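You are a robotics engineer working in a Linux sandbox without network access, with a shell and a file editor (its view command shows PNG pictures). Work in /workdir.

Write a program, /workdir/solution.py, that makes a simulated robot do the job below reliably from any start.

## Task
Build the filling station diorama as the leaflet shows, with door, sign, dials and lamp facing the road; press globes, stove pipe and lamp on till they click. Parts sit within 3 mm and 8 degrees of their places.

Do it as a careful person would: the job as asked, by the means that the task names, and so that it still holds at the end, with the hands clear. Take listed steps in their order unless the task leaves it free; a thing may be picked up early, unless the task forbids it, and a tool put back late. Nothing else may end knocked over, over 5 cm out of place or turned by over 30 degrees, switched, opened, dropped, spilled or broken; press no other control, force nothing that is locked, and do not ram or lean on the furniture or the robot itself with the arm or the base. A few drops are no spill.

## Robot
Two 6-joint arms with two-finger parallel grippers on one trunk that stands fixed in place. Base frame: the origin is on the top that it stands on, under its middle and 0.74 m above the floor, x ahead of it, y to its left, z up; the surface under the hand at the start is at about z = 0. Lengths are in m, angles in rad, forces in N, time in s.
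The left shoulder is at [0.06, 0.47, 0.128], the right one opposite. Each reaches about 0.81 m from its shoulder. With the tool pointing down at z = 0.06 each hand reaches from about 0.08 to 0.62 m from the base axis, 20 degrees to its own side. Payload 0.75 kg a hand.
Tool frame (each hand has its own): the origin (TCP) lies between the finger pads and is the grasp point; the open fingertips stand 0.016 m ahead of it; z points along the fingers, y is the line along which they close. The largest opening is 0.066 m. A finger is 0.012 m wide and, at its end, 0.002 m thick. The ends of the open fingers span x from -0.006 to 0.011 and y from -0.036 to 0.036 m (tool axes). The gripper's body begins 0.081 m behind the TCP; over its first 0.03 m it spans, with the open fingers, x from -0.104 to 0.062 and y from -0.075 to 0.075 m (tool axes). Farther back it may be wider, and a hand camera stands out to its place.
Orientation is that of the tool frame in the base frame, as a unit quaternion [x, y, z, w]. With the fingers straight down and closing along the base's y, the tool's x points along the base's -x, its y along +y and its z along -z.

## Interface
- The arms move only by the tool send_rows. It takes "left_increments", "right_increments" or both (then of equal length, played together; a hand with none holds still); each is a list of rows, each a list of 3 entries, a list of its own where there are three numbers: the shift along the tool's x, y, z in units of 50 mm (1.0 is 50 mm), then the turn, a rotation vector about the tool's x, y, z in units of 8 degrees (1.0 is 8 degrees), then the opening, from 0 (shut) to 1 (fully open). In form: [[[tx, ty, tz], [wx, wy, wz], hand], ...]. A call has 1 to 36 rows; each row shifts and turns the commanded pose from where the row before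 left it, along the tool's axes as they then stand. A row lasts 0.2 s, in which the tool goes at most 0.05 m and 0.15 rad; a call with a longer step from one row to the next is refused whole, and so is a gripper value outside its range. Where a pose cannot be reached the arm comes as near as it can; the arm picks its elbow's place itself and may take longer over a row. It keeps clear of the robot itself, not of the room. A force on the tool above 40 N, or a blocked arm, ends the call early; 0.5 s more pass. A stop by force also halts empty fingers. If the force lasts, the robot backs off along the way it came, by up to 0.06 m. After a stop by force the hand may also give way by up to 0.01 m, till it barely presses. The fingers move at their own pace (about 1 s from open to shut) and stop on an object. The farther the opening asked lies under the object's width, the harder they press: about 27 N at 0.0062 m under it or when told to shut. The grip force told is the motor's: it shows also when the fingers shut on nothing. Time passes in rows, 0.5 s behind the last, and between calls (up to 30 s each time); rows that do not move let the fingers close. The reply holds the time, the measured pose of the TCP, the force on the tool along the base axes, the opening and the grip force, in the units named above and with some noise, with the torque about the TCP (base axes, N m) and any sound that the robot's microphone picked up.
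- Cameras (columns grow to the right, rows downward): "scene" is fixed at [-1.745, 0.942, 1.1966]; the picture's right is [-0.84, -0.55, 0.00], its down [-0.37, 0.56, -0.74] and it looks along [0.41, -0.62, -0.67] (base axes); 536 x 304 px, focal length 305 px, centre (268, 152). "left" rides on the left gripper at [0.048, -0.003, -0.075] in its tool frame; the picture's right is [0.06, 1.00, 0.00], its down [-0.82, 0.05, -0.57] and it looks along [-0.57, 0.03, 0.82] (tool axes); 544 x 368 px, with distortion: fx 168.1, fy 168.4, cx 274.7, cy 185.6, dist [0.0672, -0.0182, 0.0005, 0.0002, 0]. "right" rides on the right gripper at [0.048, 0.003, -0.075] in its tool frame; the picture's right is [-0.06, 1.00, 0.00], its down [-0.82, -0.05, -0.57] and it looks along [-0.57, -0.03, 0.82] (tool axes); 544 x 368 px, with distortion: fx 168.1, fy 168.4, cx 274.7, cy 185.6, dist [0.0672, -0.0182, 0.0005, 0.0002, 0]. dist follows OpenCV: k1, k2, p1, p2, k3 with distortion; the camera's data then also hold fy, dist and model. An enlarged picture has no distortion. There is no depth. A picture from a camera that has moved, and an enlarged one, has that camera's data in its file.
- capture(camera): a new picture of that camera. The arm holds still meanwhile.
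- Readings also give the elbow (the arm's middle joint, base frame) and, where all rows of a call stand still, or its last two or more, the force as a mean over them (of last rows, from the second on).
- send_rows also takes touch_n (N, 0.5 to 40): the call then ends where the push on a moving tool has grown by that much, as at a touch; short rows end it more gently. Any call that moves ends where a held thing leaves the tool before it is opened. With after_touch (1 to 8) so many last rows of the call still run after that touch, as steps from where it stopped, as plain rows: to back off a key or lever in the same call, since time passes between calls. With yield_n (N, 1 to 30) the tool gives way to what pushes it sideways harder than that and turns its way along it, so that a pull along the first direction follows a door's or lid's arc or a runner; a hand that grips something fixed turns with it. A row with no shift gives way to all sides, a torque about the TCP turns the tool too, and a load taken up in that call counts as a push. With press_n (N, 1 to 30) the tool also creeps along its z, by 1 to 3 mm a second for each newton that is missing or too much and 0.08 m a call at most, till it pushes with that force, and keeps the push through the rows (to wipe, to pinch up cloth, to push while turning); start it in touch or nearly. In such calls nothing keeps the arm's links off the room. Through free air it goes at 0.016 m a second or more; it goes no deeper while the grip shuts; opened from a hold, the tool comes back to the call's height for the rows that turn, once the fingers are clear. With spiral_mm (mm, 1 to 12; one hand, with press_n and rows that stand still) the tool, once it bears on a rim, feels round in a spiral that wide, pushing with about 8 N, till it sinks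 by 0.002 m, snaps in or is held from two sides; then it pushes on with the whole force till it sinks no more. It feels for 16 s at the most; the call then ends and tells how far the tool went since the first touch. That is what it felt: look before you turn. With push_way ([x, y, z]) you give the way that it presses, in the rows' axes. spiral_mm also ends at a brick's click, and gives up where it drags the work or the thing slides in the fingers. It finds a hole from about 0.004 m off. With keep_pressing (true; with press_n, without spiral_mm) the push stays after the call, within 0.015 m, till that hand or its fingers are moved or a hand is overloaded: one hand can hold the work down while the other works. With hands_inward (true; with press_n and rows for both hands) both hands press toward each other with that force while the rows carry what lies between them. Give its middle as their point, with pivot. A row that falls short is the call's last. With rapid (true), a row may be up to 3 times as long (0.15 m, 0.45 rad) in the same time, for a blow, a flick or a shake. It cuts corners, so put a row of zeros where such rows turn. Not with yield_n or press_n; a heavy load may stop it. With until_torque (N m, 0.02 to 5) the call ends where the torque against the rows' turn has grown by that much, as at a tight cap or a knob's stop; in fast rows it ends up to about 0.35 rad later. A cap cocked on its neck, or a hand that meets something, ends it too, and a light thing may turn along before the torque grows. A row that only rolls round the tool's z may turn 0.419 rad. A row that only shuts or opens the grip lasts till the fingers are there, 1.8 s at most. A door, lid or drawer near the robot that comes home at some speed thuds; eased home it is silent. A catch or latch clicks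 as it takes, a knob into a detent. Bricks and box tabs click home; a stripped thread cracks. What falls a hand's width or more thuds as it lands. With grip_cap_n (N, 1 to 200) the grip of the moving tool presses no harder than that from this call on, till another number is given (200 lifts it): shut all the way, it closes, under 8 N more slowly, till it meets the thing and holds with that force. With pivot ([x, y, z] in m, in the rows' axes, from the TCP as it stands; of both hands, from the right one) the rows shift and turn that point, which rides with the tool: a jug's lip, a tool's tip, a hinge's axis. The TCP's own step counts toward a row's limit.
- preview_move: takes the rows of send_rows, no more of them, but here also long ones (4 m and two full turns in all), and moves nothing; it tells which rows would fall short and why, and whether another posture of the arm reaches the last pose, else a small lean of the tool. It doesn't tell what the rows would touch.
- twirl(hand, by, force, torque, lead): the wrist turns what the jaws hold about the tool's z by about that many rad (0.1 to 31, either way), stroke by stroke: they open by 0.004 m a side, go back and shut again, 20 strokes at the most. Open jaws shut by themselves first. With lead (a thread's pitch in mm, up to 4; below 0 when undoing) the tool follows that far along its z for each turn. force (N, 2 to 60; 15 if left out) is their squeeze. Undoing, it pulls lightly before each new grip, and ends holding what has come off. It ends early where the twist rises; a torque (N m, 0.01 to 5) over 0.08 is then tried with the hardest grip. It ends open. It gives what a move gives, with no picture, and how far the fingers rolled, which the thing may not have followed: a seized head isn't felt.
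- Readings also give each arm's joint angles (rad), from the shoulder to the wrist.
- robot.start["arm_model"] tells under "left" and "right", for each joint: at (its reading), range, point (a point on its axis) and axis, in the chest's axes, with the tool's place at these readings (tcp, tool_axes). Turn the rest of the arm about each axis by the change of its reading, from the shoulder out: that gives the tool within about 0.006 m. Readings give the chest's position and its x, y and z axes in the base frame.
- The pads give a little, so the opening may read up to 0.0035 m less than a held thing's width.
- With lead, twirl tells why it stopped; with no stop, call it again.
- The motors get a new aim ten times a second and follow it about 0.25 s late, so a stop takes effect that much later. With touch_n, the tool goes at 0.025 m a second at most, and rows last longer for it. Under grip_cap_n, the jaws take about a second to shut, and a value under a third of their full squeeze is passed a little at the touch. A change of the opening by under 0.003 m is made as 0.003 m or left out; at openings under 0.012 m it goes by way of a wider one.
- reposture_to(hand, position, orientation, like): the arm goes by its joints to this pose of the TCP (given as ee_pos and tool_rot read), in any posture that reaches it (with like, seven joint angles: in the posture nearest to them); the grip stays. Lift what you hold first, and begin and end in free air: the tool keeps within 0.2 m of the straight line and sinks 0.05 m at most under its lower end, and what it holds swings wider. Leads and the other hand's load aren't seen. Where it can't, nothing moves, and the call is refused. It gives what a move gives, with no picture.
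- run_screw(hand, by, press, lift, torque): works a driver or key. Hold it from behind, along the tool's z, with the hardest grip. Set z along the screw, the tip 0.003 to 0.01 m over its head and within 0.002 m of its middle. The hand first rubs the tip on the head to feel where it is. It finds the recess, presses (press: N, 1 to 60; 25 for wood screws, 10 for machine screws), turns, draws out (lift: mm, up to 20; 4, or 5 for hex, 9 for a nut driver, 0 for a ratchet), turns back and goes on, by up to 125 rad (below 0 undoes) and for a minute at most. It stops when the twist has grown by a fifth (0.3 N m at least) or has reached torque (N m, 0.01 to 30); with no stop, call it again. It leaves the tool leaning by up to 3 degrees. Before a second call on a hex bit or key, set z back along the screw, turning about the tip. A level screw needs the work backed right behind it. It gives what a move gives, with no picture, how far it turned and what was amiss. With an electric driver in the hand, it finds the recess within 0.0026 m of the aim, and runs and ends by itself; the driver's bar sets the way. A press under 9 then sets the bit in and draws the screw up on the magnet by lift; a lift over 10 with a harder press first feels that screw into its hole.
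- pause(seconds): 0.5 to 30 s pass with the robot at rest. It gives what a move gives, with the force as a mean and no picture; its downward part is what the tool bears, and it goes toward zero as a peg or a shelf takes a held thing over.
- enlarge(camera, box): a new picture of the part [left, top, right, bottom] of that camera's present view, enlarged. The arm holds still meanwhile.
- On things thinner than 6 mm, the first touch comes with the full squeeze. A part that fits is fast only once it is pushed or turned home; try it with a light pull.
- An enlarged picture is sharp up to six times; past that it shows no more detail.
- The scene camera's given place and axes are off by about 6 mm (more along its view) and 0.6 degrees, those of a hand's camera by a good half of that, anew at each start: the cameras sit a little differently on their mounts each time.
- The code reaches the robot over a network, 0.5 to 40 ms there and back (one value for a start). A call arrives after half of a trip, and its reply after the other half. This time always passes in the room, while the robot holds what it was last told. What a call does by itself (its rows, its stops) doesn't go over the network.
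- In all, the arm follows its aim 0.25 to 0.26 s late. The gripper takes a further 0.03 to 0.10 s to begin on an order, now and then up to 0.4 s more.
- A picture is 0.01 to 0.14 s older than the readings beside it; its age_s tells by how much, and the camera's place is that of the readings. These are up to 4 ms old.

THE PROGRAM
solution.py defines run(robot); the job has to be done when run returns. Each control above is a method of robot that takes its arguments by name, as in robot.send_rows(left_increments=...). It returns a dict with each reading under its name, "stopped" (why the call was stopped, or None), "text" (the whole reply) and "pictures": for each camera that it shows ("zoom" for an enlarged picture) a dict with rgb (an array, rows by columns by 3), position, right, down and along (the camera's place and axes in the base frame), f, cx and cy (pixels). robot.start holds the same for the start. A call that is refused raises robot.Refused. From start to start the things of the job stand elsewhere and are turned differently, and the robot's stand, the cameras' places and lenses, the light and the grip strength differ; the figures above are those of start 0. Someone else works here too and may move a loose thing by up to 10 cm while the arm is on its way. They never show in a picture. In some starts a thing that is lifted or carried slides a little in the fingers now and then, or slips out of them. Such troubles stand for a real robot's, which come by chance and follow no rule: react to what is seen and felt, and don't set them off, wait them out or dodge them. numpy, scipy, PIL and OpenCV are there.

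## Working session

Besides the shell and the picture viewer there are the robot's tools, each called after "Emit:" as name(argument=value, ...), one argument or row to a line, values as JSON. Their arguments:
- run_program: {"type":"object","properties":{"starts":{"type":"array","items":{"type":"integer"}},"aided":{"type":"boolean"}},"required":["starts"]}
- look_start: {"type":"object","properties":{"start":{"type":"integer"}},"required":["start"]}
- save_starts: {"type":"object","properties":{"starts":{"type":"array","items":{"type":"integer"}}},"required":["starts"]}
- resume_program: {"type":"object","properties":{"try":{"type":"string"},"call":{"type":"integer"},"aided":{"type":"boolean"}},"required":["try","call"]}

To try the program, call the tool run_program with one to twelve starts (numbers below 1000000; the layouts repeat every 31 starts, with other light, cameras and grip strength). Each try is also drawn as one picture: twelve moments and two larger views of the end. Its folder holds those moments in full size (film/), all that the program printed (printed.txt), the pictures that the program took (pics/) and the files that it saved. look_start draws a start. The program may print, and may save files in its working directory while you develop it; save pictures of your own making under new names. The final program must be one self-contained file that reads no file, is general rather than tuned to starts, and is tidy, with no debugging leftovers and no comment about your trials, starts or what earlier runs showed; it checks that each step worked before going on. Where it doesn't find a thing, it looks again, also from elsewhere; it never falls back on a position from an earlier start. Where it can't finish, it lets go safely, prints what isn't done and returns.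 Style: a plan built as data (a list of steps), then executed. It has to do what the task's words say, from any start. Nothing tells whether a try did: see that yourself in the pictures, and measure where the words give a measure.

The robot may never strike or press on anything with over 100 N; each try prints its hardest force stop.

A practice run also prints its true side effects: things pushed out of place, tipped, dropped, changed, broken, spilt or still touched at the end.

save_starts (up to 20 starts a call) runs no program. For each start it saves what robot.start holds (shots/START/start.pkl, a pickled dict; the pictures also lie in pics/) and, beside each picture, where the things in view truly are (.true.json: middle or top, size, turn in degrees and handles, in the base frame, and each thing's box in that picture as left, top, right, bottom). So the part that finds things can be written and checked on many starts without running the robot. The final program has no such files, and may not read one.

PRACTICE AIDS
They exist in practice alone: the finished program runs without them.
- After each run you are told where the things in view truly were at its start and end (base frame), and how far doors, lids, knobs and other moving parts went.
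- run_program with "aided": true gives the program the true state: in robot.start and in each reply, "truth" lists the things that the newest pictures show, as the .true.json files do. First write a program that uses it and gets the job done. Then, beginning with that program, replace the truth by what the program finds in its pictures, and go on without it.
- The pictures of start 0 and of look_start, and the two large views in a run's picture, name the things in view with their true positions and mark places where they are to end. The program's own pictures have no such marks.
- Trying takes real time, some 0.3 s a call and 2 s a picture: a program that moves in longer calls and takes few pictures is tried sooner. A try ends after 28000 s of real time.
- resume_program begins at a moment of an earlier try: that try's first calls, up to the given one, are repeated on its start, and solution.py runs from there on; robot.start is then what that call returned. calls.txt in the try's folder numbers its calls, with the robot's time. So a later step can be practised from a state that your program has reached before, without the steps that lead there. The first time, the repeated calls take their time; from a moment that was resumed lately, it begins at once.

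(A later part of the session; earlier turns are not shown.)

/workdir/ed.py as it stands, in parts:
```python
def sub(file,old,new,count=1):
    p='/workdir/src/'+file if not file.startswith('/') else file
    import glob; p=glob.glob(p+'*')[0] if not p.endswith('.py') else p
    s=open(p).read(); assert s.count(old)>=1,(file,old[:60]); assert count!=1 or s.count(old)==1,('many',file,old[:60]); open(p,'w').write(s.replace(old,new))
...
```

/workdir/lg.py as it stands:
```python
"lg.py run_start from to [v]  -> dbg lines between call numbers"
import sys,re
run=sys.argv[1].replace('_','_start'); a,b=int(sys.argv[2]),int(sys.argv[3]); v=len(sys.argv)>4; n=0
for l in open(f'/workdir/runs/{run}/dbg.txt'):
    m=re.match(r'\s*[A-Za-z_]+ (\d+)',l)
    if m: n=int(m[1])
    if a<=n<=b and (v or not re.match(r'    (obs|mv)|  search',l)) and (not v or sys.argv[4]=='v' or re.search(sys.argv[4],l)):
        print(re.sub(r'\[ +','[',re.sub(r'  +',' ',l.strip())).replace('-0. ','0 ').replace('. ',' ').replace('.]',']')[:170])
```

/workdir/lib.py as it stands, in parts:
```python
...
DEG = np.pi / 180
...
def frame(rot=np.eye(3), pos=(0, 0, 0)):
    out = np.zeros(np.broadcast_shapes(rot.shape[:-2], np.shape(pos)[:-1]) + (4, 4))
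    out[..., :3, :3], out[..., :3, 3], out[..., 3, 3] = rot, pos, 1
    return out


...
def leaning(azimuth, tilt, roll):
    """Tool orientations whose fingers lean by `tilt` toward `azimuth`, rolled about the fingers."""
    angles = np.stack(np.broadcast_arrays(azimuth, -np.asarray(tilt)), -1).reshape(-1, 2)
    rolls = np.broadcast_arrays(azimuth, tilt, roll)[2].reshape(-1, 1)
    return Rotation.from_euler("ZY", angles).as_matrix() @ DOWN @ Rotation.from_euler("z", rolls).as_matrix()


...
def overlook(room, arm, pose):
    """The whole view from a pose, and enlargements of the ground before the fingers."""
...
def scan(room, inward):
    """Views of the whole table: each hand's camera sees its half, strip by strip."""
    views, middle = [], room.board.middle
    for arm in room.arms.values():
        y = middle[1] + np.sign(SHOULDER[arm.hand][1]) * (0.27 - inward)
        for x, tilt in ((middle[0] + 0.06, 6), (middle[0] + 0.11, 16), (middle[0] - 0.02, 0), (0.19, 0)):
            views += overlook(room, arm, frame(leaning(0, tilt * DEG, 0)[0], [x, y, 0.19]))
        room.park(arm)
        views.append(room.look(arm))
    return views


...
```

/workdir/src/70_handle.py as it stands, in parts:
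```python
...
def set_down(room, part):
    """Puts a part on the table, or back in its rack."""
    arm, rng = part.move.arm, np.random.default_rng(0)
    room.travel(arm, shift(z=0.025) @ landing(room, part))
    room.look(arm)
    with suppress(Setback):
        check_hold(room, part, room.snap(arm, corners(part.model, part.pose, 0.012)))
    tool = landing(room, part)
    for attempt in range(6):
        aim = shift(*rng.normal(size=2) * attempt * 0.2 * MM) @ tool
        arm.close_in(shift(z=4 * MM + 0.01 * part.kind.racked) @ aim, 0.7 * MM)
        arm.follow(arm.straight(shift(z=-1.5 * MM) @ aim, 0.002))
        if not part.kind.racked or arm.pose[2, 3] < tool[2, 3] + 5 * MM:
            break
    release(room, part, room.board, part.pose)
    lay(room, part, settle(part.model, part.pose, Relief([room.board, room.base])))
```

```bash
cd /workdir && python - <<'E'
from ed import *
sub('60','''            views += overlook(room, arm, frame(leaning(0, tilt * DEG, 0)[0], [x, y, 0.19]))
''','''            with suppress(Setback):
                views += overlook(room, arm, frame(leaning(0, tilt * DEG, 0)[0], [x, y, 0.19]))
''')
E
cat src/20_models.py src/25_kit.py
```

```text
# ---------------------------------------------------------------- the kit, in mm
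# Each model stands on z = 0 and faces -y, the side of the road.

def peg(x, y, z, radius, height, paint, nose=2.5, tip=0.55, sides=16):
    profile = [(radius, 0), (radius, height - nose), (radius * tip, height)]
    return lathe(profile, paint, (x, y, z), sides, crease=50)


def trough(x, y, z, length, width, wall, height, paint):
    """Four low walls round a slot of the given inner size."""
    a, b, up = length / 2, width / 2, (z, z + height)
    return [s for side in (-1, 1) for s in (
        box((x - a - wall, x + a + wall), (y + side * b, y + side * (b + wall)), up, paint),
        box((x + side * a, x + side * (a + wall)), (y - b, y + b), up, paint))]


def table_model():
    return Model([box((-400, 700), 900, (-30, 0), "table")])


def board_model():
    return Model([box(390, 150, (-9, -0.3), "wood"), decal("+z", -0.3, (389.7, 149.7), "mat", 30),
                  lathe([(3, 0), (3, 11)], "other", (352, 22, 0), 8)])


def base_model():
    top, tall, core, lip, slot = 16.14§, 75.65§, 4.92§, 8.95§, 2.97§
    cx, cy, sx, sy = -65.11§, 41.31§, 50.08§, 31.04§
    ex, ey = 138.27§, 88.62§
    solids = [box(140, 90, (0, top), "walnut", 1.5), decal("+z", top, (ex, ey), "paving"),
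              decal("+z", top, (ex, (-ey, -70.37§)), "road", 2),
              decal("+z", top, ((-113.40§, -16.58§), (10.74§, 72.44§)), "floor", 2),
              decal("+z", top, ((-1.16§, ex), (27.67§, ey)), "grass", 2)]
    up, low = (top, top + tall), (top, top + 74.61§)
    pr, ph, pn, pt = 2.50§, 7.10§, 1.54§, 0.50§
    for a, b in product((-1, 1), repeat=2):
        x, y = cx + a * sx, cy + b * sy
        solids += [box((x - core, x + core), (y - core, y + core), up, "cream"), peg(x, y, up[1], pr, ph, "cream", pn, pt)]
        for side in (-1, 1):
            solids += [box((x - a * core, x - a * lip), (y + side * slot, y + side * core), low, "cream"),
                       box((x + side * slot, x + side * core), (y - b * core, y - b * lip), low, "cream")]
    x, y, d, r, h, n, t = -65.05§, 44.11§, 12.99§, 2.29§, 7.94§, 1.57§, 0.59§
    solids += [peg(x + s * d, y, top, r, h, "white", n, t) for s in (-1, 1)]
    x, y, d, r, h, n, t = 55.07§, -45.86§, 44.14§, 2.97§, 7.82§, 2.43§, 0.63§
    solids += [peg(x + s * d, y, top, r, h, "white", n, t) for s in (-1, 1)]
    solids += [peg(31.95§, 46.20§, top, 3.91§, 7.93§, "white", 1.92§, 0.75§), peg(118.01§, 21.72§, top, 2.38§, 8.88§, "white", 0.75§, 0.75§)]
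    return Model(solids + trough(80.10§, 75.37§, top, 77.88§, 5.37§, 1.73§, 8.90§, "hedge"))


def finger_model():
    """One finger in the tool's frame, shut."""
    rings = []
    for back, y1 in ((0, 1.44), (42, 21.2), (70, 29)):
        x0, x1, y0 = -1.1 - 0.39 * back, 8.9 + 0.19 * back, -0.2 + 0.11 * back
        rings.append([(x, y, 15 - back) for x, y in ((x0, y0), (x1, y0), (x1, y1), (x0, y1))])
    knuckle = lathe([(10.2, 6.5), (10.2, 30)], "other", (18.2, 0, -50.5), 12, spin(-X * np.pi / 2))
    return Model([Solid(rings, "hand"), knuckle, box((-29, 23), (6, 34), (-77, -45), "other")])


def slab(length, height, paint, fillet):
    return box(length / 2, 2.5, (0, height), paint, fillet)


def back_model():
    return Model([slab(89.07§, 75.98§, "brick", 1.0)])


def side_model():
    w, z0, z1, rim, bar = 13.95§, 32.55§, 60.54§, 2.27§, 1.00§
    solids = [slab(51.08§, 76.09§, "brick", 1.0)]
    for face, level in (("-y", -2.5), ("+y", 2.5)):
        solids.append(decal(face, level, (w, (z0, z1)), "white"))
        middle = (z0 + z1) / 2
        solids += [decal(face, level, ((a * bar, a * (w - rim)), span), "glass", 2)
                   for a in (-1, 1) for span in ((z0 + rim, middle - bar), (middle + bar, z1 - rim))]
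    return Model(solids)


def front_model():
    w, sill, head, x0, x1 = 44.48§, 23.54§, 60.18§, -35.22§, 9.18§
    spans = [(w, (0, sill)), (w, (head, 75.89§)), ((-w, x0), (sill, head)), ((x1, w), (sill, head)),
             ((-14.96§, -12.51§), (sill, head))]
    return Model([box(x, 2.5, z, "green") for x, z in spans]
                 + [decal("-y", -2.5, ((13.43§, 36.79§), (1.70§, 58.29§)), "white"),
                    decal("-y", -2.5, ((17.31§, 32.79§), (31.36§, 53.60§)), "glass", 2),
                    decal("-y", -2.5, (39.20§, (63.36§, 72.77§)), "white"),
                    decal("-y", -2.5, (37.10§, (66.97§, 69.34§)), "red", 2)])


def sign_model():
    return Model([slab(72, 30, "grey", 1.0), decal("-y", -2.5, (35.05§, (9.69§, 29.48§)), "red"),
                  decal("-y", -2.5, (33.44§, (10.99§, 27.45§)), "white", 2)])


def fence_model():
    w, half, top, sill = 37.98§, 2.95§, 39.90§, 12.11§
    pickets = [box((x - half, x + half), 2.45, (sill - 1, top), "white", 0.8) for x in np.linspace(half - w, w - half, 8)]
    return Model(pickets + [box(w, 2.5, (0, sill), "white", 0.8), box(w, 2.5, (28.14§, 34.03§), "white", 0.5)])


def counter_model():
    z, r, d = 28.53§, 2.80§, 13
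    return Model([box(21.96§, 8.97§, (0, z), "walnut", 0.5), box(23.01§, 10.08§, (z, 30.32§), "oak", 0.5)]
                 + [decal("-z", 0, disc(s * d, 0, r), "black") for s in (-1, 1)])


def roof_model():
    top = 9.14§
    x, y, a, b, h = -9.07§, 11.14§, 16.93§, 12.93§, 22.00§
    c, d, e = 0.70§, 14.43§, 10.41§
    return Model([box(60.06§, 40.78§, (0, top), "cream", 0.6), decal("+z", top, (57.98§, 38.90§), "road"),
                  box((x - a, x + a), (y - b, y + b), (top, h), "cream", 0.8),
                  peg(40.04§, 20.06§, top, 2.42§, 7.92§, "cream", 1.75§, 0.56§)]
                 + [decal("+z", h, ((x + s * c, x + s * d), (y - e, y + e)), "glass") for s in (-1, 1)]
                 + trough(-0.06§, -30.83§, top, 72.97§, 5.84§, 2.44§, 7.69§, "cream"))


def island_model():
    top, d, r, h, n, t = 10.76§, 23.04§, 3.99§, 9.20§, 2.21§, 0.71§
    first, width, pitch, z0, z1 = -53.20§, 13.08§, 21.34§, 1.95§, 9.18§
    return Model([box(54.95§, 14.87§, (0, top), "white", 1.5)] + [peg(s * d, 0, top, r, h, "white", n, t, 4) for s in (-1, 1)]
                 + [decal(face, 15 * s, ((-s * x, -s * (x + width)), (z0, z1)), "black")
                    for face, s in (("-y", -1), ("+y", 1)) for x in first + pitch * np.arange(5)])


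def pump_model(paint):
    w, d, top, zc = 10.93§, 8.39§, 53.78§, 41.60§
    hose = [(w, -3.18§, 37.92§), (w, -3.29§, 24.38§), (w, 0.09§, 15.68§), (w, 2.84§, 28.59§), (w, 2.85§, 44.95§)]
    lw = 7.54§
    return Model([box(w, d, (0, top), paint, 1.2), peg(0, 0, top, 2.47§, 6.91§, paint, 1.45§, 0.50§),
                  decal("-y", -d, disc(0, zc, 8.50§), "black"), decal("-y", -d, disc(0, zc, 7.58§), "white", 2),
                  decal("-y", -d, (lw, (7.47§, 27.73§)), "white"), decal("-y", -d, (lw, (15.57§, 20.64§)), "black", 2),
                  decal("-z", 0, (4, 4), "black")]
                 + [rod(a, b, 1.1, "black") for a, b in zip(hose, hose[1:])])


def drum_model():
    r, hoop, top, half = 11.1, 11.91§, 32.12§, 0.3
    return Model([lathe([(r, 0), (r, top - half)], "blue")]
                 + [lathe([(hoop, z - half), (hoop, z + half)], "blue") for z in (0.80§, 12.58§, 22.35§, top - half)])


def pipe_model():
    socket, shaft, cap, z0, z1 = 7.48§, 6.01§, 8.53§, 30.95§, 12.21§
    return Model([lathe([(socket, 0), (socket, 9.38§), (shaft, z1)], "black", crease=60),
                  lathe([(shaft, z1), (shaft, z0)], "black"),
                  lathe([(cap, z0), (cap, 32.60§), (1.03§, 37.21§)], "black")])


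def lamp_model():
    foot, stem, pole, z0, z1, z2 = 7.91§, 6.43§, 3.01§, 14.63§, 42.21§, 92.06§
    reach, top, z3, z4 = -20.08§, 103.95§, 97.12§, 90.06§
    arm = [(0, 0, z2), (0, 0, 99.75§), (0, -4.62§, top), (0, -17.94§, 103.99§), (0, reach, 101.86§), (0, reach, z3)]
    return Model([lathe([(foot, 0), (foot, 10.12§), (stem, z0)], "green", crease=60),
                  lathe([(stem, z0), (stem, 38.18§), (pole, z1)], "green", crease=60),
                  lathe([(pole, z1), (pole, z2)], "green", sides=16),
                  lathe([(8.97§, z4), (9.08§, 90.87§), (2.82§, z3)], "green", (0, reach, 0)),
                  lathe([(1.38§, 86.32§), (3.33§, 87.13§), (4.16§, z4)], "white", (0, reach, 0), 12),
                  decal("-z", 0, disc(0, 0, 3.68§), "black")]
                 + [rod(a, b, 1.89§, "green") for a, b in zip(arm, arm[1:])])


def globe_model():
    neck, z = 6.74§, 7.91§
    ball = [(neck, z), (9.02§, 12.17§), (10.08§, 16.00§), (9.51§, 20.84§), (6.71§, 24.71§), (2.45§, 26.55§), (0.3, 26.76§)]
    return Model([lathe([(6.71§, 0), (neck, z)], "white"), lathe(ball, "white", crease=80),
                  decal("-z", 0, disc(0, 0, 3.2), "grey")])


def rack_model(length):
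    return Model([box(length / 2, (s * 3§, s * 8§), (0, 10§), "wood", 0.5) for s in (-1, 1)])


def keep_out_model():
    """The space behind the board in which the leaflet leans, and the walls."""
    steps = [box(232, (170 + 30 * k, 420), (-9, 45 + 50 * k), "other") for k in range(6)]
    return Model(steps + [box(900, (335, 420), (-9, 600), "other"), box((620, 700), 600, (-9, 600), "other")])


def trunk_model():
    """The mast at the origin, and the plinths of the two arms."""
    tiers = [(0, 0, 65, 100), (0, 0, 32, 700)] + [(60, y, r, h) for y in (-470, 470) for r, h in ((112, 20), (78, 80), (60, 170))]
    return Model([lathe([(r, 0), (r, h)], "other", (x, y, 0)) for x, y, r, h in tiers])


BALL_RADIUS, BALL_HEIGHT = 10 * MM, 17 * MM
UPRIGHT, UPSIDE_DOWN = np.eye(3), spin(X * np.pi)
ON_FACE, ON_BACK, ON_LEFT, ON_RIGHT = (spin(axis * np.pi / 2) for axis in (X, -X, -Y, Y))


class Hold(NamedTuple):
    """Where a part may be gripped (mm). Held so, it has to slide the last `slide` mm to its seat by itself."""
    axis: np.ndarray
    point: tuple
    dislike: float = 0.0
    slide: float = 0.0


@dataclass(eq=False)
class Kind:
    """What is known of a part beforehand.

    rests: the ways it may lie. turns: in how many ways round it fits (0: any).
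    mark: the radius of a faint ring that alone tells its underside from its top.
    printed: the spans of x and z (mm) in which its front is printed and its back is plain.
    head: for a part that may roll between the pads, the piece that shows how far it has.
    twin: the kind of part that may be taken for it from afar."""
    model: Model
    rests: list
    turns: int
    holds: list = ()
    ball: bool = False
    racked: bool = False
    mark: float = 0.0
    printed: tuple = ()
    head: Model = None
    twin: str = ""

    def __post_init__(self):
        self.rests, self.holds = np.array(self.rests), [Hold(*hold) for hold in self.holds]
        self.rack = rack_model(1.2 * self.model.high[0] / MM)
        self.ways_round = np.array([turn(Z, 2 * np.pi * k / (self.turns or 24)) for k in range(self.turns or 24)])
        self.reverse = nudge(np.r_[0, 0, 0, np.pi * X], self.model.middle) if self.mark else turn(Z, np.pi * bool(self.printed))
        self.look_alikes = np.concatenate([self.ways_round, self.reverse @ self.ways_round])

    @cached_property
    def in_rack(self):
        return Kind(Model(self.model.solids + self.rack.solids), [UPRIGHT], self.turns)


def upper_edge(height, *places):
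    return [(Y, (s * x, 0, height), x / 12) for x in places for s in ((1, -1) if x else (1,))]


def pump_kind(paint):
    return Kind(pump_model(paint), [UPRIGHT, ON_FACE, ON_BACK, ON_LEFT, ON_RIGHT], 1,
                [(axis, (0, 0, z), dislike + (axis is X) / 4) for axis in (X, Y) for z, dislike in ((44, 0), (34, 0.2))]
                + [hold for s in (-1, 1) for hold in ((Y, (5 * s, 0, 34), 4), (X, (0, 4 * s, 38), 4))],
                printed=((-6.5, 6.5), (9, 49)))


KINDS = {
    "front": Kind(front_model(), [UPRIGHT], 1, upper_edge(66, 0, 10, 20), racked=True, printed=((15, 35), (22, 70))),
    "back": Kind(back_model(), [UPRIGHT], 2, upper_edge(66, 0, 10, 20), racked=True),
    "side": Kind(side_model(), [UPRIGHT], 2, upper_edge(66, 0, 6) + [(X, (0, 0, 70), 3, 32)], racked=True),
    "roof": Kind(roof_model(), [UPRIGHT], 1, [(Y, (-9, 11, 18), 0), (Y, (-2, 11, 18), 0), (X, (-9, 9, 18), 0.3)]),
    "red pump": pump_kind("red"),
    "yellow pump": pump_kind("yellow"),
    "drum": Kind(drum_model(), [UPRIGHT, ON_FACE], 0, [(Y, (0, 0, 16), 0), (Y, (0, 0, 24), 0.1), (Z, (0, 0, 16), 2)], mark=4.7 * MM),
    "counter": Kind(counter_model(), [UPRIGHT, ON_FACE, ON_LEFT, UPSIDE_DOWN], 2,
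                    [(Y, (0, 0, 21), 0), (Y, (0, 0, 14), 0.3), (Y, (10, 0, 18), 0.5), (X, (0, 0, 21), 0.5),
                     (X, (0, 0, 14), 0.6), (X, (0, 0, 28), 1.5), (Z, (0, 0, 15), 0.5)]
                    + [(Z, (x, y, 15), 4) for x, y in product((-13, 13), (-6, 0, 6))]),
    "island": Kind(island_model(), [UPRIGHT], 2, [(Y, (x, 0, 6.5), abs(x) / 10) for x in (0, 10, -10, 38, -38)]),
    "lamp": Kind(lamp_model(), [UPRIGHT, ON_LEFT, ON_RIGHT], 1,
                 [(spin(Z * a * DEG) @ Y, (0, 0, z), z / 20 - 1.5)
                  for z, angles in ((30, range(0, 180, 15)), (52, range(0, 180, 15)), (72, (-15, 0, 15))) for a in angles],
                 head=Model([solid for solid in lamp_model().solids if solid.middle[1] < -2 * MM])),
    "sign": Kind(sign_model(), [UPRIGHT], 1, upper_edge(21, 0, 12), racked=True, printed=((-30, 30), (13, 26)), twin="fence"),
    "fence": Kind(fence_model(), [UPRIGHT], 2, upper_edge(30, 0, 10), racked=True),
    "pipe": Kind(pipe_model(), [UPRIGHT, ON_FACE], 0,
                 [(Y, (0, 0, 17), 0), (Y, (0, 0, 21), 0.1), (Y, (0, 0, 6), 0.5), (Z, (0, 0, 18.6), 4)]),
    "globe": Kind(globe_model(), [UPRIGHT, spin(X * 80 * DEG), UPSIDE_DOWN], 0, [(Y, (0, 0, 17), 0), (Z, (0, 0, 13.4), 4)], ball=True),
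}
```

```bash
cd /workdir && cat src/70_handle.py src/75_insert.py
```

```text
# ---------------------------------------------------------------- taking a part and putting it down

def apart(kind, pose, other):
    """How far any point of a part moves between two poses, at the best way round."""
    points = skin(kind.model)[0]
    return np.linalg.norm(apply(pose @ kind.ways_round, points) - apply(other, points), axis=2).max(1).min()


def untwisted(kind, pose, like):
    """A round part's turn about its own axis doesn't show: takes that to be as in another pose."""
    slip = inv(like) @ pose
    return pose @ turn(Z, (kind.turns == 0) * np.arctan2(slip[0, 1] - slip[1, 0], slip[0, 0] + slip[1, 1]))


def reversed_in(room, part, view):
    """Looks at a part's telling sides. Tells whether it turns out to be the other way round than believed."""
    return part.weigh(by_sides(part.kind, part.pose, view, room.bodies([part, part.rack])))


def confirm(room, part, views):
    """Weighs how a part is believed to lie against other ways, in close views. Tells whether the belief stands."""
    if part.parent is part.host:
        if not room.regain(views[-1], part, LOOSE_DOUBT).support:
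            lose(part, "is not where it was put")
        return True
    kind, known, ground = setting(room, part)
    clues = [Clues(view, known) for view in views]
    rivals = [part.pose] + [f.pose for f in search(kind, clues[-1:], known, ground, area_round(part.middle, 0.025), 1)]
    finds = [[examine(kind, pose, c, known, ground) for c in clues] for pose in rivals]
    merits = np.array([np.mean([f.merit for f in row]) for row in finds]) + 0.06 * (np.arange(len(rivals)) == 0)
    best = finds[merits.argmax()][-1]
    for twin in twins(room, part):
        as_twin = [examine(twin.kind.in_rack, best.pose, c, known, ground) for c in clues]
        if np.mean([f.merit for f in as_twin]) > merits.max():
            lay(room, twin, as_twin[-1].pose)
            twin.merit = as_twin[-1].merit
            lose(part, f"was confused with the {twin.name}")
    if merits.max() < 0.46 or best.shape < 0.5:
        part.refuted.append(part.middle)
        lose(part, "is not where it was thought to be")
    pose = min(best.pose @ part.kind.look_alikes, key=lambda pose: norm(pose - part.pose))
    stands = apart(part.kind, pose, part.pose) < 10 * MM
    lay(room, part, untwisted(part.kind, pose, part.pose))
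    part.merit, part.odds = merits.max(), part.odds * stands
    room.observe(views[-1], part)
    return not reversed_in(room, part, views[-1]) and stands


def clear_grips(room, part):
    """The tool's pose for the chosen grasp, as little higher as the fingers need. The list is empty if they find no room."""
    tools = np.array([shift(z=up * MM) @ part.grip for up in (0, 0.5, 1, 1.5, 2)])
    points = apply(tools, hull(grasps_of(part.kind).openings[part.move.number] - 2 * MM))
    spare = np.minimum((room.relief([part]).room(points) - HULL_NEEDS / 2).min(1), MM)
    return list(tools[spare >= max(spare.max(), 0)][:1])


def approach(room, part):
    """Chooses a grasp, and looks at the part from beside the way in and from that way itself."""
    views = []

    def stands_from(pose):
        room.travel(arm, pose)
        views.append(room.look(arm, corners(part.model, part.pose, 0.022)))
        return confirm(room, part, views) and clear_grips(room, part)

    for _ in range(4):
        part.move = plan_move(room, part)
        arm = part.move.arm
        room.make_way(arm)
        arm.asked = grasps_of(part.kind).openings[part.move.number]
        beside = [shift(z=up) @ part.grip @ shift(x, y, -0.06)
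                  for up, x, y in product((0.01, 0.04, 0.08), (0, -0.04, -0.08), (0.045, -0.045))]
        if all(map(stands_from, room.vantage(arm, beside, part, LOOSE_DOUBT))) and stands_from(part.grip @ shift(z=-0.05)):
            return
    raise Setback(f"it is not clear how the {part.name} lies")


def grasp(room, part):
    """Goes in from before a part and shuts the fingers on it."""
    move, grasps = part.move, grasps_of(part.kind)
    arm = move.arm
    arm.glide(part.grip @ shift(z=-0.022))
    if not room.observe(room.snap(arm, corners(part.model, part.pose, 0.012)), part, least=0.2).support:
        raise Setback(f"the {part.name} does not show before the fingers")
    tool = (clear_grips(room, part) + [shift(z=2 * MM) @ part.grip])[0]
    arm.close_in(tool @ shift(z=-0.018), 1.2 * MM)
    arm.glide(tool, 0.008)
    arm.close_in(tool, MM, tries=2)
    if norm((arm.pose - tool)[:3, 3]) > 4.5 * MM:
        raise Setback(f"the fingers do not get round the {part.name}")
    move.origin = part.pose @ move.skew
    arm.grip(0.0)
    if not -4.5 * MM < arm.opening - grasps.widths[move.number] < 2.5 * MM:
        raise Setback(f"the fingers did not close on the {part.name} as they should")
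    contact = grasps.contacts[move.number]
    off = gap(inv(arm.pose) @ move.origin, inv(move.grasp), contact) * [1, 0, 1, part.kind.ball, 1, part.kind.ball]
    part.put(arm, arm.pose @ nudge(off, contact) @ inv(move.grasp), np.zeros((6, 6)))
    part.loosen(in_hand_doubt(part))
    arm.held = part


def pick(room, part):
    approach(room, part)
    arm, rise = part.move.arm, part.rise
    grasp(room, part)
    arm.glide(shift(z=rise) @ arm.pose, 0.008)
    check_hold(room, part, room.snap(arm, corners(part.model, part.pose, 0.012)))


def roll_doubt(pose, point):
    """The covariance of a small roll about a pose's z axis, for a step about one of its points."""
    roll = carry(pose[:3, :3] @ point) @ np.r_[0, 0, 0, 5 * DEG * pose[:3, 2]]
    return np.outer(roll, roll)


def in_hand_doubt(part, shifts=0.6 * MM, swivel=2.0):
    """How far a part may have moved between the pads."""
    lever = carry(apply(part.local, part.centre) - grasps_of(part.kind).contacts[part.move.number])
    turns = [2 * swivel] * 3 if part.kind.ball else [1.5, swivel, 0.7]
    return lever @ spread([shifts, 0.3 * MM, shifts], turns) @ lever.T + bool(part.kind.head) * roll_doubt(part.local, part.centre)


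def holds(arm):
    """Whether the fingers still stand apart on what they took."""
    width = grasps_of(arm.held.kind).widths[arm.held.move.number]
    return arm.opening > max(width / 2 - 2 * MM, 0.5 * MM)


def find_roll(room, part, view):
    """Seeks a part's head all round its stem, in case it has rolled far from where it is believed to be."""
    head, angles, others = part.kind.head, np.arange(0, 360, 15) * DEG, room.bodies([part])
    if not head:
        return
    fits = [fit([view], [Body(head, pose)], others, apply(pose, head.middle), spread(0.7 * MM, 0.5) + roll_doubt(pose, head.middle), spacing=5.0)
            for pose in (part.pose @ turn(Z, angle) for angle in angles)]
    scores = np.array([f.count * (f.support - 0.25) for f in fits])
    best = scores.argmax()
    if scores[best] > max(scores[0], 0) + 3.5 and fits[best].shape > CLEAR_SHAPE:
        part.local = part.local @ turn(Z, angles[best] + rotvec(fits[best].move) @ part.pose[:3, 2])
        part.loosen(roll_doubt(part.local, part.centre))
        room.observe(view, part)


def check_hold(room, part, view):
    """Makes sure that a part is still in the fingers, and sees how it sits there. Tells whether it showed."""
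    move = part.move
    if not holds(move.arm):
        raise Setback(f"the {part.name} has left the fingers")
    shown = room.regain(view, part, in_hand_doubt(part, 4 * MM, 10.0)).support > 0
    part.local = untwisted(part.kind, part.local, inv(move.grasp))
    if shown and reversed_in(room, part, view):
        move.goal = move.origin = move.origin @ part.kind.reverse
        move.grasp, move.final = inv(part.kind.reverse) @ move.grasp, False
        raise Setback(f"the {part.name} is held the wrong way round")
    find_roll(room, part, view)
    return shown


def release(room, part, host, pose):
    """Lets a part go, which is then to rest at a pose, and draws the fingers away from it."""
    arm = part.move.arm
    arm.relax()
    arm.grip(grasps_of(part.kind).openings[part.move.number])
    arm.held = None
    part.put(host, pose, spread(0.7 * MM, 1.5))
    if arm.opening < arm.asked - 4 * MM:
        arm.glide(shift(z=0.012) @ arm.pose, 0.005)
    arm.glide(arm.pose @ shift(z=-0.04), 0.012)


def landing(room, part):
    """The tool's pose for setting a part down. It makes up for a slide in the fingers as far as there is room."""
    move, points = part.move, skin(part.model)[0]
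    exact = move.goal @ inv(part.local)
    if part.kind.racked:
        return exact
    tools = line(exact, move.goal @ move.grasp, [0, 0.3, 0.6, 1])
    tools[:, 2, 3] += apply(move.goal, points)[:, 2].min() - apply(tools @ part.local, points)[..., 2].min(1)
    tools = np.concatenate([shift(z=up * MM) @ tools for up in (0, 2, 4, 7, 11, 16)])
    spare = (room.relief().room(apply(tools, hull(move.arm.opening + 2 * JAW_MARGIN))) - 0.7 * HULL_NEEDS).min(1)
    return next(iter(tools[(spare >= 0) & (move.arm.reaches(tools) > -0.06)]), tools[-1])


def set_down(room, part):
    """Puts a part on the table, or back in its rack."""
    arm, rng = part.move.arm, np.random.default_rng(0)
    room.travel(arm, shift(z=0.025) @ landing(room, part))
    room.look(arm)
    with suppress(Setback):
        check_hold(room, part, room.snap(arm, corners(part.model, part.pose, 0.012)))
    tool = landing(room, part)
    for attempt in range(6):
        aim = shift(*rng.normal(size=2) * attempt * 0.2 * MM) @ tool
        arm.close_in(shift(z=4 * MM + 0.01 * part.kind.racked) @ aim, 0.7 * MM)
        arm.follow(arm.straight(shift(z=-1.5 * MM) @ aim, 0.002))
        if not part.kind.racked or arm.pose[2, 3] < tool[2, 3] + 5 * MM:
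            break
    release(room, part, room.board, part.pose)
    lay(room, part, settle(part.model, part.pose, Relief([room.board, room.base])))


# ---------------------------------------------------------------- putting a part in its place

BASE_CREEP = spread([0.3 * MM, 0.3 * MM, 0], [0, 0, 0.1])
LONG_SLIDE = 0.02


class Insertion:
    """A held part on its way down onto its seat."""

    def __init__(self, room, part):
        self.room, self.part, self.arm = room, part, part.move.arm
        self.depth, self.slide = part.step.depth * MM, grasps_of(part.kind).slides[part.move.number]
        self.way_round = min(part.kind.ways_round, key=lambda way: norm(part.seat @ way - part.move.goal))
        self.clicks = room.clicks

    def tool(self, height, aside=np.zeros(3)):
        """The tool's pose with the part at a height over its seat, and off it by (x, y, turn)."""
        return (self.part.seat @ shift(aside[0], aside[1], height) @ turn(Z, aside[2]) @ self.way_round
                @ inv(self.part.local))

    @property
    def offset(self):
        """The part's step from its seat, in the seat's axes."""
        return gap(inv(self.part.seat) @ self.part.pose, self.way_round, np.zeros(3)) * [1, 1, 1, 1, 1, self.part.kind.turns > 0]

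    def watch(self, arm):
        """Measures the held part against its seat with one hand's camera. Tells whether both showed."""
        part, room = self.part, self.room
        place = part.seat @ shift(z=self.depth / 2)
        view = room.look(arm, np.concatenate([corners(part.model, part.pose, 0.01), corners(part.model, place, 0.015)]))
        seat_shows = view.oriented if part.host is room.base else room.observe(view, part.host).support > 0
        return check_hold(room, part, view) and seat_shows

    def watch_with_both(self):
        if not sum(self.watch(arm) for arm in (self.room.other(self.arm), self.arm)):
            raise Setback(f"the {self.part.name} does not show over its place")

    def still_fits(self):
        """Whether the hand can bring the part home as that now sits in the fingers."""
        part, tool = self.part, self.tool(self.slide)
        if apart(part.kind, part.local, inv(part.move.grasp)) < 4 * MM:
            return True
        fingers_room = self.room.relief().room(apply(tool, hull(self.arm.opening + 2 * JAW_MARGIN)))
        return self.arm.reaches(tool) > -0.08 and fingers_room.min() >= 0

    def line_up(self):
        arm, room, part = self.arm, self.room, self.part
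        room.travel(arm, self.tool(self.depth + 0.025))
        part.loosen(in_hand_doubt(part, MM))
        room.look(arm)
        self.watch(arm)
        room.stand_by(room.other(arm), part, 4 * room.belief.relative(part, part.host, part.middle)[1])
        self.watch(room.other(arm))
        if not self.still_fits():
            part.move.failures += 1
            raise Setback(f"the {part.name} has slid too far in the fingers")
        if norm(self.offset[3:]) > 14 * DEG:
            raise Setback(f"the {part.name} has turned in the fingers")
        arm.glide(self.tool(self.depth + 6 * MM), 0.008)
        part.loosen(in_hand_doubt(part) / 8)
        self.watch_with_both()

    def peck(self, aside):
        """Lowers the part a little way. Tells whether it went in; one that has far to go is looked at first."""
        arm = self.arm
        arm.close_in(self.tool(self.depth + 2.5 * MM, aside), 0.6 * MM, self.part.pose[:3, 3], 4)
        if norm(self.offset[:2] - aside[:2]) > 4 * MM:
            return False
        arm.follow(arm.straight(self.tool(self.depth - 4.5 * MM, aside), 0.003))
        if self.depth > LONG_SLIDE and self.offset[2] < self.depth - 2 * MM:
            self.look_again()
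        offset = self.offset
        return offset[2] < self.depth - 2 * MM and norm(offset[:2]) < 2.4 * MM and norm(offset[3:5]) < (2.5 + 4 * self.part.step.clicks) * DEG

    def slide_home(self):
        """Lowers the part the rest of the way, while it runs freely. Tells whether it got there."""
        arm = self.arm
        for stretch in (0.012, 0.025, 0.05, 0.05, 0.05):
            before = self.offset
            arm.follow(arm.straight(self.tool(max(before[2] - stretch, self.slide - (3 - 1.5 * self.part.step.clicks) * MM), before[[0, 1, 5]]), 0.008))
            after = self.offset
            if after[2] < self.slide + 0.8 * MM or after[2] > before[2] - 0.5 * MM or norm(after[:2]) > 3.5 * MM:
                break
        enough = self.slide + (2.0 + self.part.step.clicks) * MM
        if self.offset[2] > enough:
            self.look_again()
        return self.offset[2] < enough

    def faces_right(self):
        """Whether a part that may roll between the pads still faces the right way."""
        if not self.part.kind.head:
            return True
        self.look_again()
        return abs(self.offset[5]) < 3 * DEG

    def look_again(self):
        self.arm.relax()
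        self.part.loosen(in_hand_doubt(self.part, MM))
        self.room.base.loosen(BASE_CREEP)
        self.watch_with_both()
        if norm(self.offset[3:]) > 14 * DEG:
            raise Setback(f"the {self.part.name} has caught on its seat")

    def enter(self):
        rng = np.random.default_rng(self.room.belief.cov.size + self.part.move.failures)
        for attempt in range(12):
            aside = rng.normal(size=3) * min(attempt, 6) * [0.12 * MM, 0.12 * MM, 0.08 * DEG]
            if self.peck(aside) and self.slide_home() and self.faces_right():
                return
            if attempt % 4 == 3:
                self.arm.glide(self.tool(self.depth + 4 * MM))
                self.look_again()
        raise Setback(f"the {self.part.name} does not go in")

    def press(self):
        """Presses harder and harder till the part clicks."""
        posture, start = self.arm.q, self.part.pose[:3, 3]
        for force in range(6, 25, 3):
            if self.room.clicks > self.clicks or norm(self.part.pose[:3, 3] - start) > 5 * MM:
                break
            self.arm.bear(-force * self.part.seat[:3, 2], start, posture)
        if self.room.clicks == self.clicks:
            self.arm.bear(np.zeros(3), start, posture)
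            raise Setback(f"the {self.part.name} did not click")

    def check(self):
        """Looks whether the part that was let go sits in its place."""
        room, part, self.way_round = self.room, self.part, np.eye(4)
        part.put(part.host, part.seat, spread([0.5 * MM, 0.5 * MM, 0.4 * MM], [0.7, 0.7, 2.0]))
        room.base.loosen(BASE_CREEP)
        for arm in room.other(self.arm), self.arm:
            view = room.look(arm, corners(part.model, part.pose, 0.02))
            found = room.observe(view, part) if part.step.clicks else room.regain(view, part, spread([2 * MM, 2 * MM, 4 * MM], 4.0))
            find_roll(room, part, view)
            if found.shape > CLEAR_SHAPE:
                reversed_in(room, part, view)
                break
        if not found.support and not part.step.clicks:
            lose(part, "does not show in its place")
        if norm(self.offset[:3]) > 2.5 * MM or norm(self.offset[3:]) > 7 * DEG:
            raise Setback(f"the {part.name} does not sit right")


def insert(room, part):
    job = Insertion(room, part)
    job.line_up()
    job.enter()
    if part.step.clicks:
        job.press()
    release(room, part, part.host, part.seat)
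    job.check()
    part.placed = True
```

```bash
cd /workdir && python lg.py 026_63 623 735 | cut -c1-190 | head -110
```

```text
regain 623 t982 yellow pump sup 0.57 sh 0.89 n 69 moved [0.6 0.2 -0.2 0.1 -0.5 -0.6]
check 623 t982 None offset [-0.3 0.7 -0.2 0.5 0.1 -0.6] sd
STEP 623 t982 cpu 198 lamp
plan 623 t982 lamp right 9.8 tilt 30 az 145 cam up > tilt 66 az 73 cam lo final [0 0 30] w13 d12
confirm 626 t997 lamp 0.68/0.63/0.88 0.35/0.16/0.44 moved [0.2 -2.1 -2.4 2.3 4.4 -2.5]
confirm 628 t998 lamp 0.68/0.64/0.88 0.76/0.64/0.90 0.69/0.64/0.88 0.77/0.65/0.90 moved [-0.3 0.1 -0.9 -1.1 -0.7 0 ]
clear_grips 628 t998 1.0
clear_grips 630 t1000 1.0
grip 635 t1005 0.0 -> 11.4 F 33.1 moved [0.6 4.3 0.3 0.1 0.2 -0.2]
regain 637 t1006 lamp sup 0.81 sh 0.96 n 73 moved [-0.3 -0.6 1.3 4.9 -2.1 -0.9]
regain 641 t1018 lamp sup 0.56 sh 0.91 n 63 moved [-0.1 -0.4 -0.1 -0.3 0 1.2]
watch 641 t1018 True offset [0.6 -1.1 35.6 0.4 -0.4 1.2] sd [0.61 1.16 0.41 0.88 0.5 2.7 ]
stand_by 643 t1028 left az 148 out 126 up 53
regain 644 t1028 lamp sup 0.67 sh 0.92 n 95 moved [0.1 0.2 0.7 -0.6 0.3 -0.2]
watch 644 t1028 True offset [2.2 -2.4 33.8 -0.2 -1.2 0.9] sd [0.29 0.33 0.25 0.22 0.23 0.92]
regain 646 t1030 lamp sup 0.69 sh 0.93 n 96 moved [0 -0.4 0 0.2 0.1 0.1]
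watch 646 t1030 True offset [-1.7 2.1 16.8 0.2 0.5 0.2] sd [0.62 0.44 0.38 0.26 0.35 0.82]
regain 647 t1030 lamp sup 0.57 sh 0.91 n 60 moved [-0.1 0.1 -0.1 -0.1 -0.1 0 ]
watch 647 t1030 True offset [-1.9 1.7 17 0.3 0.4 0.1] sd [0.27 0.31 0.23 0.23 0.22 0.95]
peck 652 t1036 False offset [-1.7 2.6 9.6 0.8 0.9 -0.3] sd
peck 657 t1040 False offset [-1 0.3 8.4 0.1 0.6 -0.2] sd
peck 660 t1043 False offset [-0.8 -0.2 8.4 0.5 0.6 -0.1] sd
peck 665 t1047 False offset [-1.4 -0.2 8.1 -0.2 0.5 -0.1] sd
bear 667 t1049 [0 0 0] read [0.4 -1.1 -2.6] moved [0.5 -0.1 0.6 -0.1 0 0 ]
regain 668 t1049 lamp sup 0.70 sh 0.92 n 99 moved [0.6 0.4 0.3 -0.9 0.8 0.3]
watch 668 t1049 True offset [0.1 0.2 13 -0.6 -0.9 0.6] sd [0.89 0.57 0.54 0.34 0.51 0.85]
regain 669 t1049 lamp sup 0.57 sh 0.91 n 60 moved [-0.1 0.1 0 -0.1 -0.1 0 ]
watch 669 t1049 True offset [0.2 0.5 13 -0.4 -1 0.6] sd [0.31 0.36 0.26 0.25 0.24 0.97]
peck 674 t1054 False offset [-0.6 3 9.4 0.5 0.6 -0.3] sd
peck 676 t1056 False offset [-1.3 0.6 8.3 -0.1 0.5 0.7] sd
peck 679 t1059 False offset [-0.3 -1.1 8.5 0.3 0.5 0.2] sd
peck 683 t1063 False offset [0.4 1.3 9.1 -0.1 0.7 -0.4] sd
bear 685 t1065 [0 0 0] read [-2.3 -0.4 -2.4] moved [0.8 0.1 1 0 -0.4 -0.2]
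regain 686 t1065 lamp sup 0.69 sh 0.93 n 97 moved [0.2 -0.2 0.2 -0.5 0.4 0.6]
watch 686 t1065 True offset [1.3 1 14.2 -0.5 -0.5 0.4] sd [0.88 0.54 0.53 0.33 0.5 0.87]
regain 687 t1065 lamp sup 0.55 sh 0.91 n 61 moved [-0.1 0.1 0.1 -0.1 -0.1 0 ]
watch 687 t1065 True offset [1.2 0.9 14.3 -0.3 -0.6 0.4] sd [0.31 0.34 0.26 0.24 0.23 0.98]
peck 692 t1070 False offset [-1.6 3 9.4 0.5 0.7 -0.9] sd
peck 697 t1075 False offset [-0.8 -0.3 8.3 -0.2 0.4 0.3] sd
peck 702 t1079 False offset [-0.5 0.7 8.7 0.1 0.5 -0.4] sd
peck 707 t1083 False offset [-0.5 -0.1 7.8 -0.1 0.4 -0.8] sd
bear 709 t1085 [0 0 0] read [0 -0.1 -3 ] moved [-0.1 -0.2 0.7 -0.1 0 0.3]
regain 710 t1085 lamp sup 0.70 sh 0.94 n 98 moved [0.2 -0.3 0 0 0.1 0.2]
watch 710 t1085 True offset [0.8 -0.6 12.8 -0.3 0 0.3] sd [0.89 0.56 0.53 0.33 0.49 0.85]
regain 711 t1085 lamp sup 0.54 sh 0.91 n 61 moved [-0.1 0.1 0 -0.1 -0.2 0 ]
watch 711 t1085 True offset [0.8 -0.6 13 -0.1 -0.2 0.3] sd [0.31 0.34 0.26 0.24 0.23 0.96]
Setback: the lamp does not go in.
regain 717 t1098 lamp sup 0.55 sh 0.92 n 64 moved [0 0 0 -0.1 0 -0.1]
watch 717 t1098 True offset [1.4 1.1 33.4 0 -0.3 -0.3] sd [0.63 1.07 0.4 0.81 0.51 2.66]
stand_by 719 t1108 left az 149 out 129 up 51
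regain 720 t1108 lamp sup 0.66 sh 0.91 n 94 moved [0.2 0 0.3 0.1 -0.1 0 ]
watch 720 t1108 True offset [1.9 0.3 33.9 0 -0.3 -0.3] sd [0.29 0.32 0.25 0.22 0.23 0.93]
regain 722 t1110 lamp sup 0.69 sh 0.93 n 98 moved [-0.1 -0.4 -0.3 0.2 0 2 ]
watch 722 t1110 True offset [-0.5 -0.2 14.3 -0.4 0.3 1.7] sd [0.56 0.41 0.35 0.26 0.34 0.83]
regain 723 t1110 lamp sup 0.53 sh 0.88 n 61 moved [0 0.1 -0.1 -0.1 0 0 ]
watch 723 t1110 True offset [-0.4 -0.1 14.2 -0.3 0.2 1.7] sd [0.27 0.31 0.23 0.23 0.22 0.95]
peck 728 t1115 True offset [-0.5 -0.6 4.7 0.2 0.3 0 ] sd
slide_home 730 t1117 True offset [-0.7 0.3 1.3 0.3 0.4 -0.3] sd
bear 731 t1118 [0 0 0] read [1.9 0.1 -0.9] moved [0 0.1 0 0.1 0 0.1]
regain 732 t1118 lamp sup 0.75 sh 0.93 n 87 moved [0.4 0.3 0.1 -0.7 1.1 0.5]
watch 732 t1118 True offset [-0.4 -0.1 1.2 -0.8 -0.2 0.3] sd [0.81 0.59 0.55 0.4 0.54 0.83]
regain 733 t1118 lamp sup 0.50 sh 0.87 n 61 moved [-0.2 0.1 0 -0.3 -0.3 0 ]
watch 733 t1118 True offset [-0.2 -0.2 1.5 -0.4 -0.5 0.2] sd [0.36 0.43 0.25 0.3 0.25 0.93]
faces_right 733 t1118 True offset [-0.2 -0.2 1.5 -0.4 -0.5 0.2] sd
bear 734 t1121 [0 0 -6] read [2.6 2.3 10.4] moved [-0.2 -0.1 0 -0.1 -0.2 0 ]
bear 735 t1122 [0 0 -9] read [4.7 2.7 10.1] moved [-0.4 -0.4 -0.2 0 -0.2 0.1]
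```

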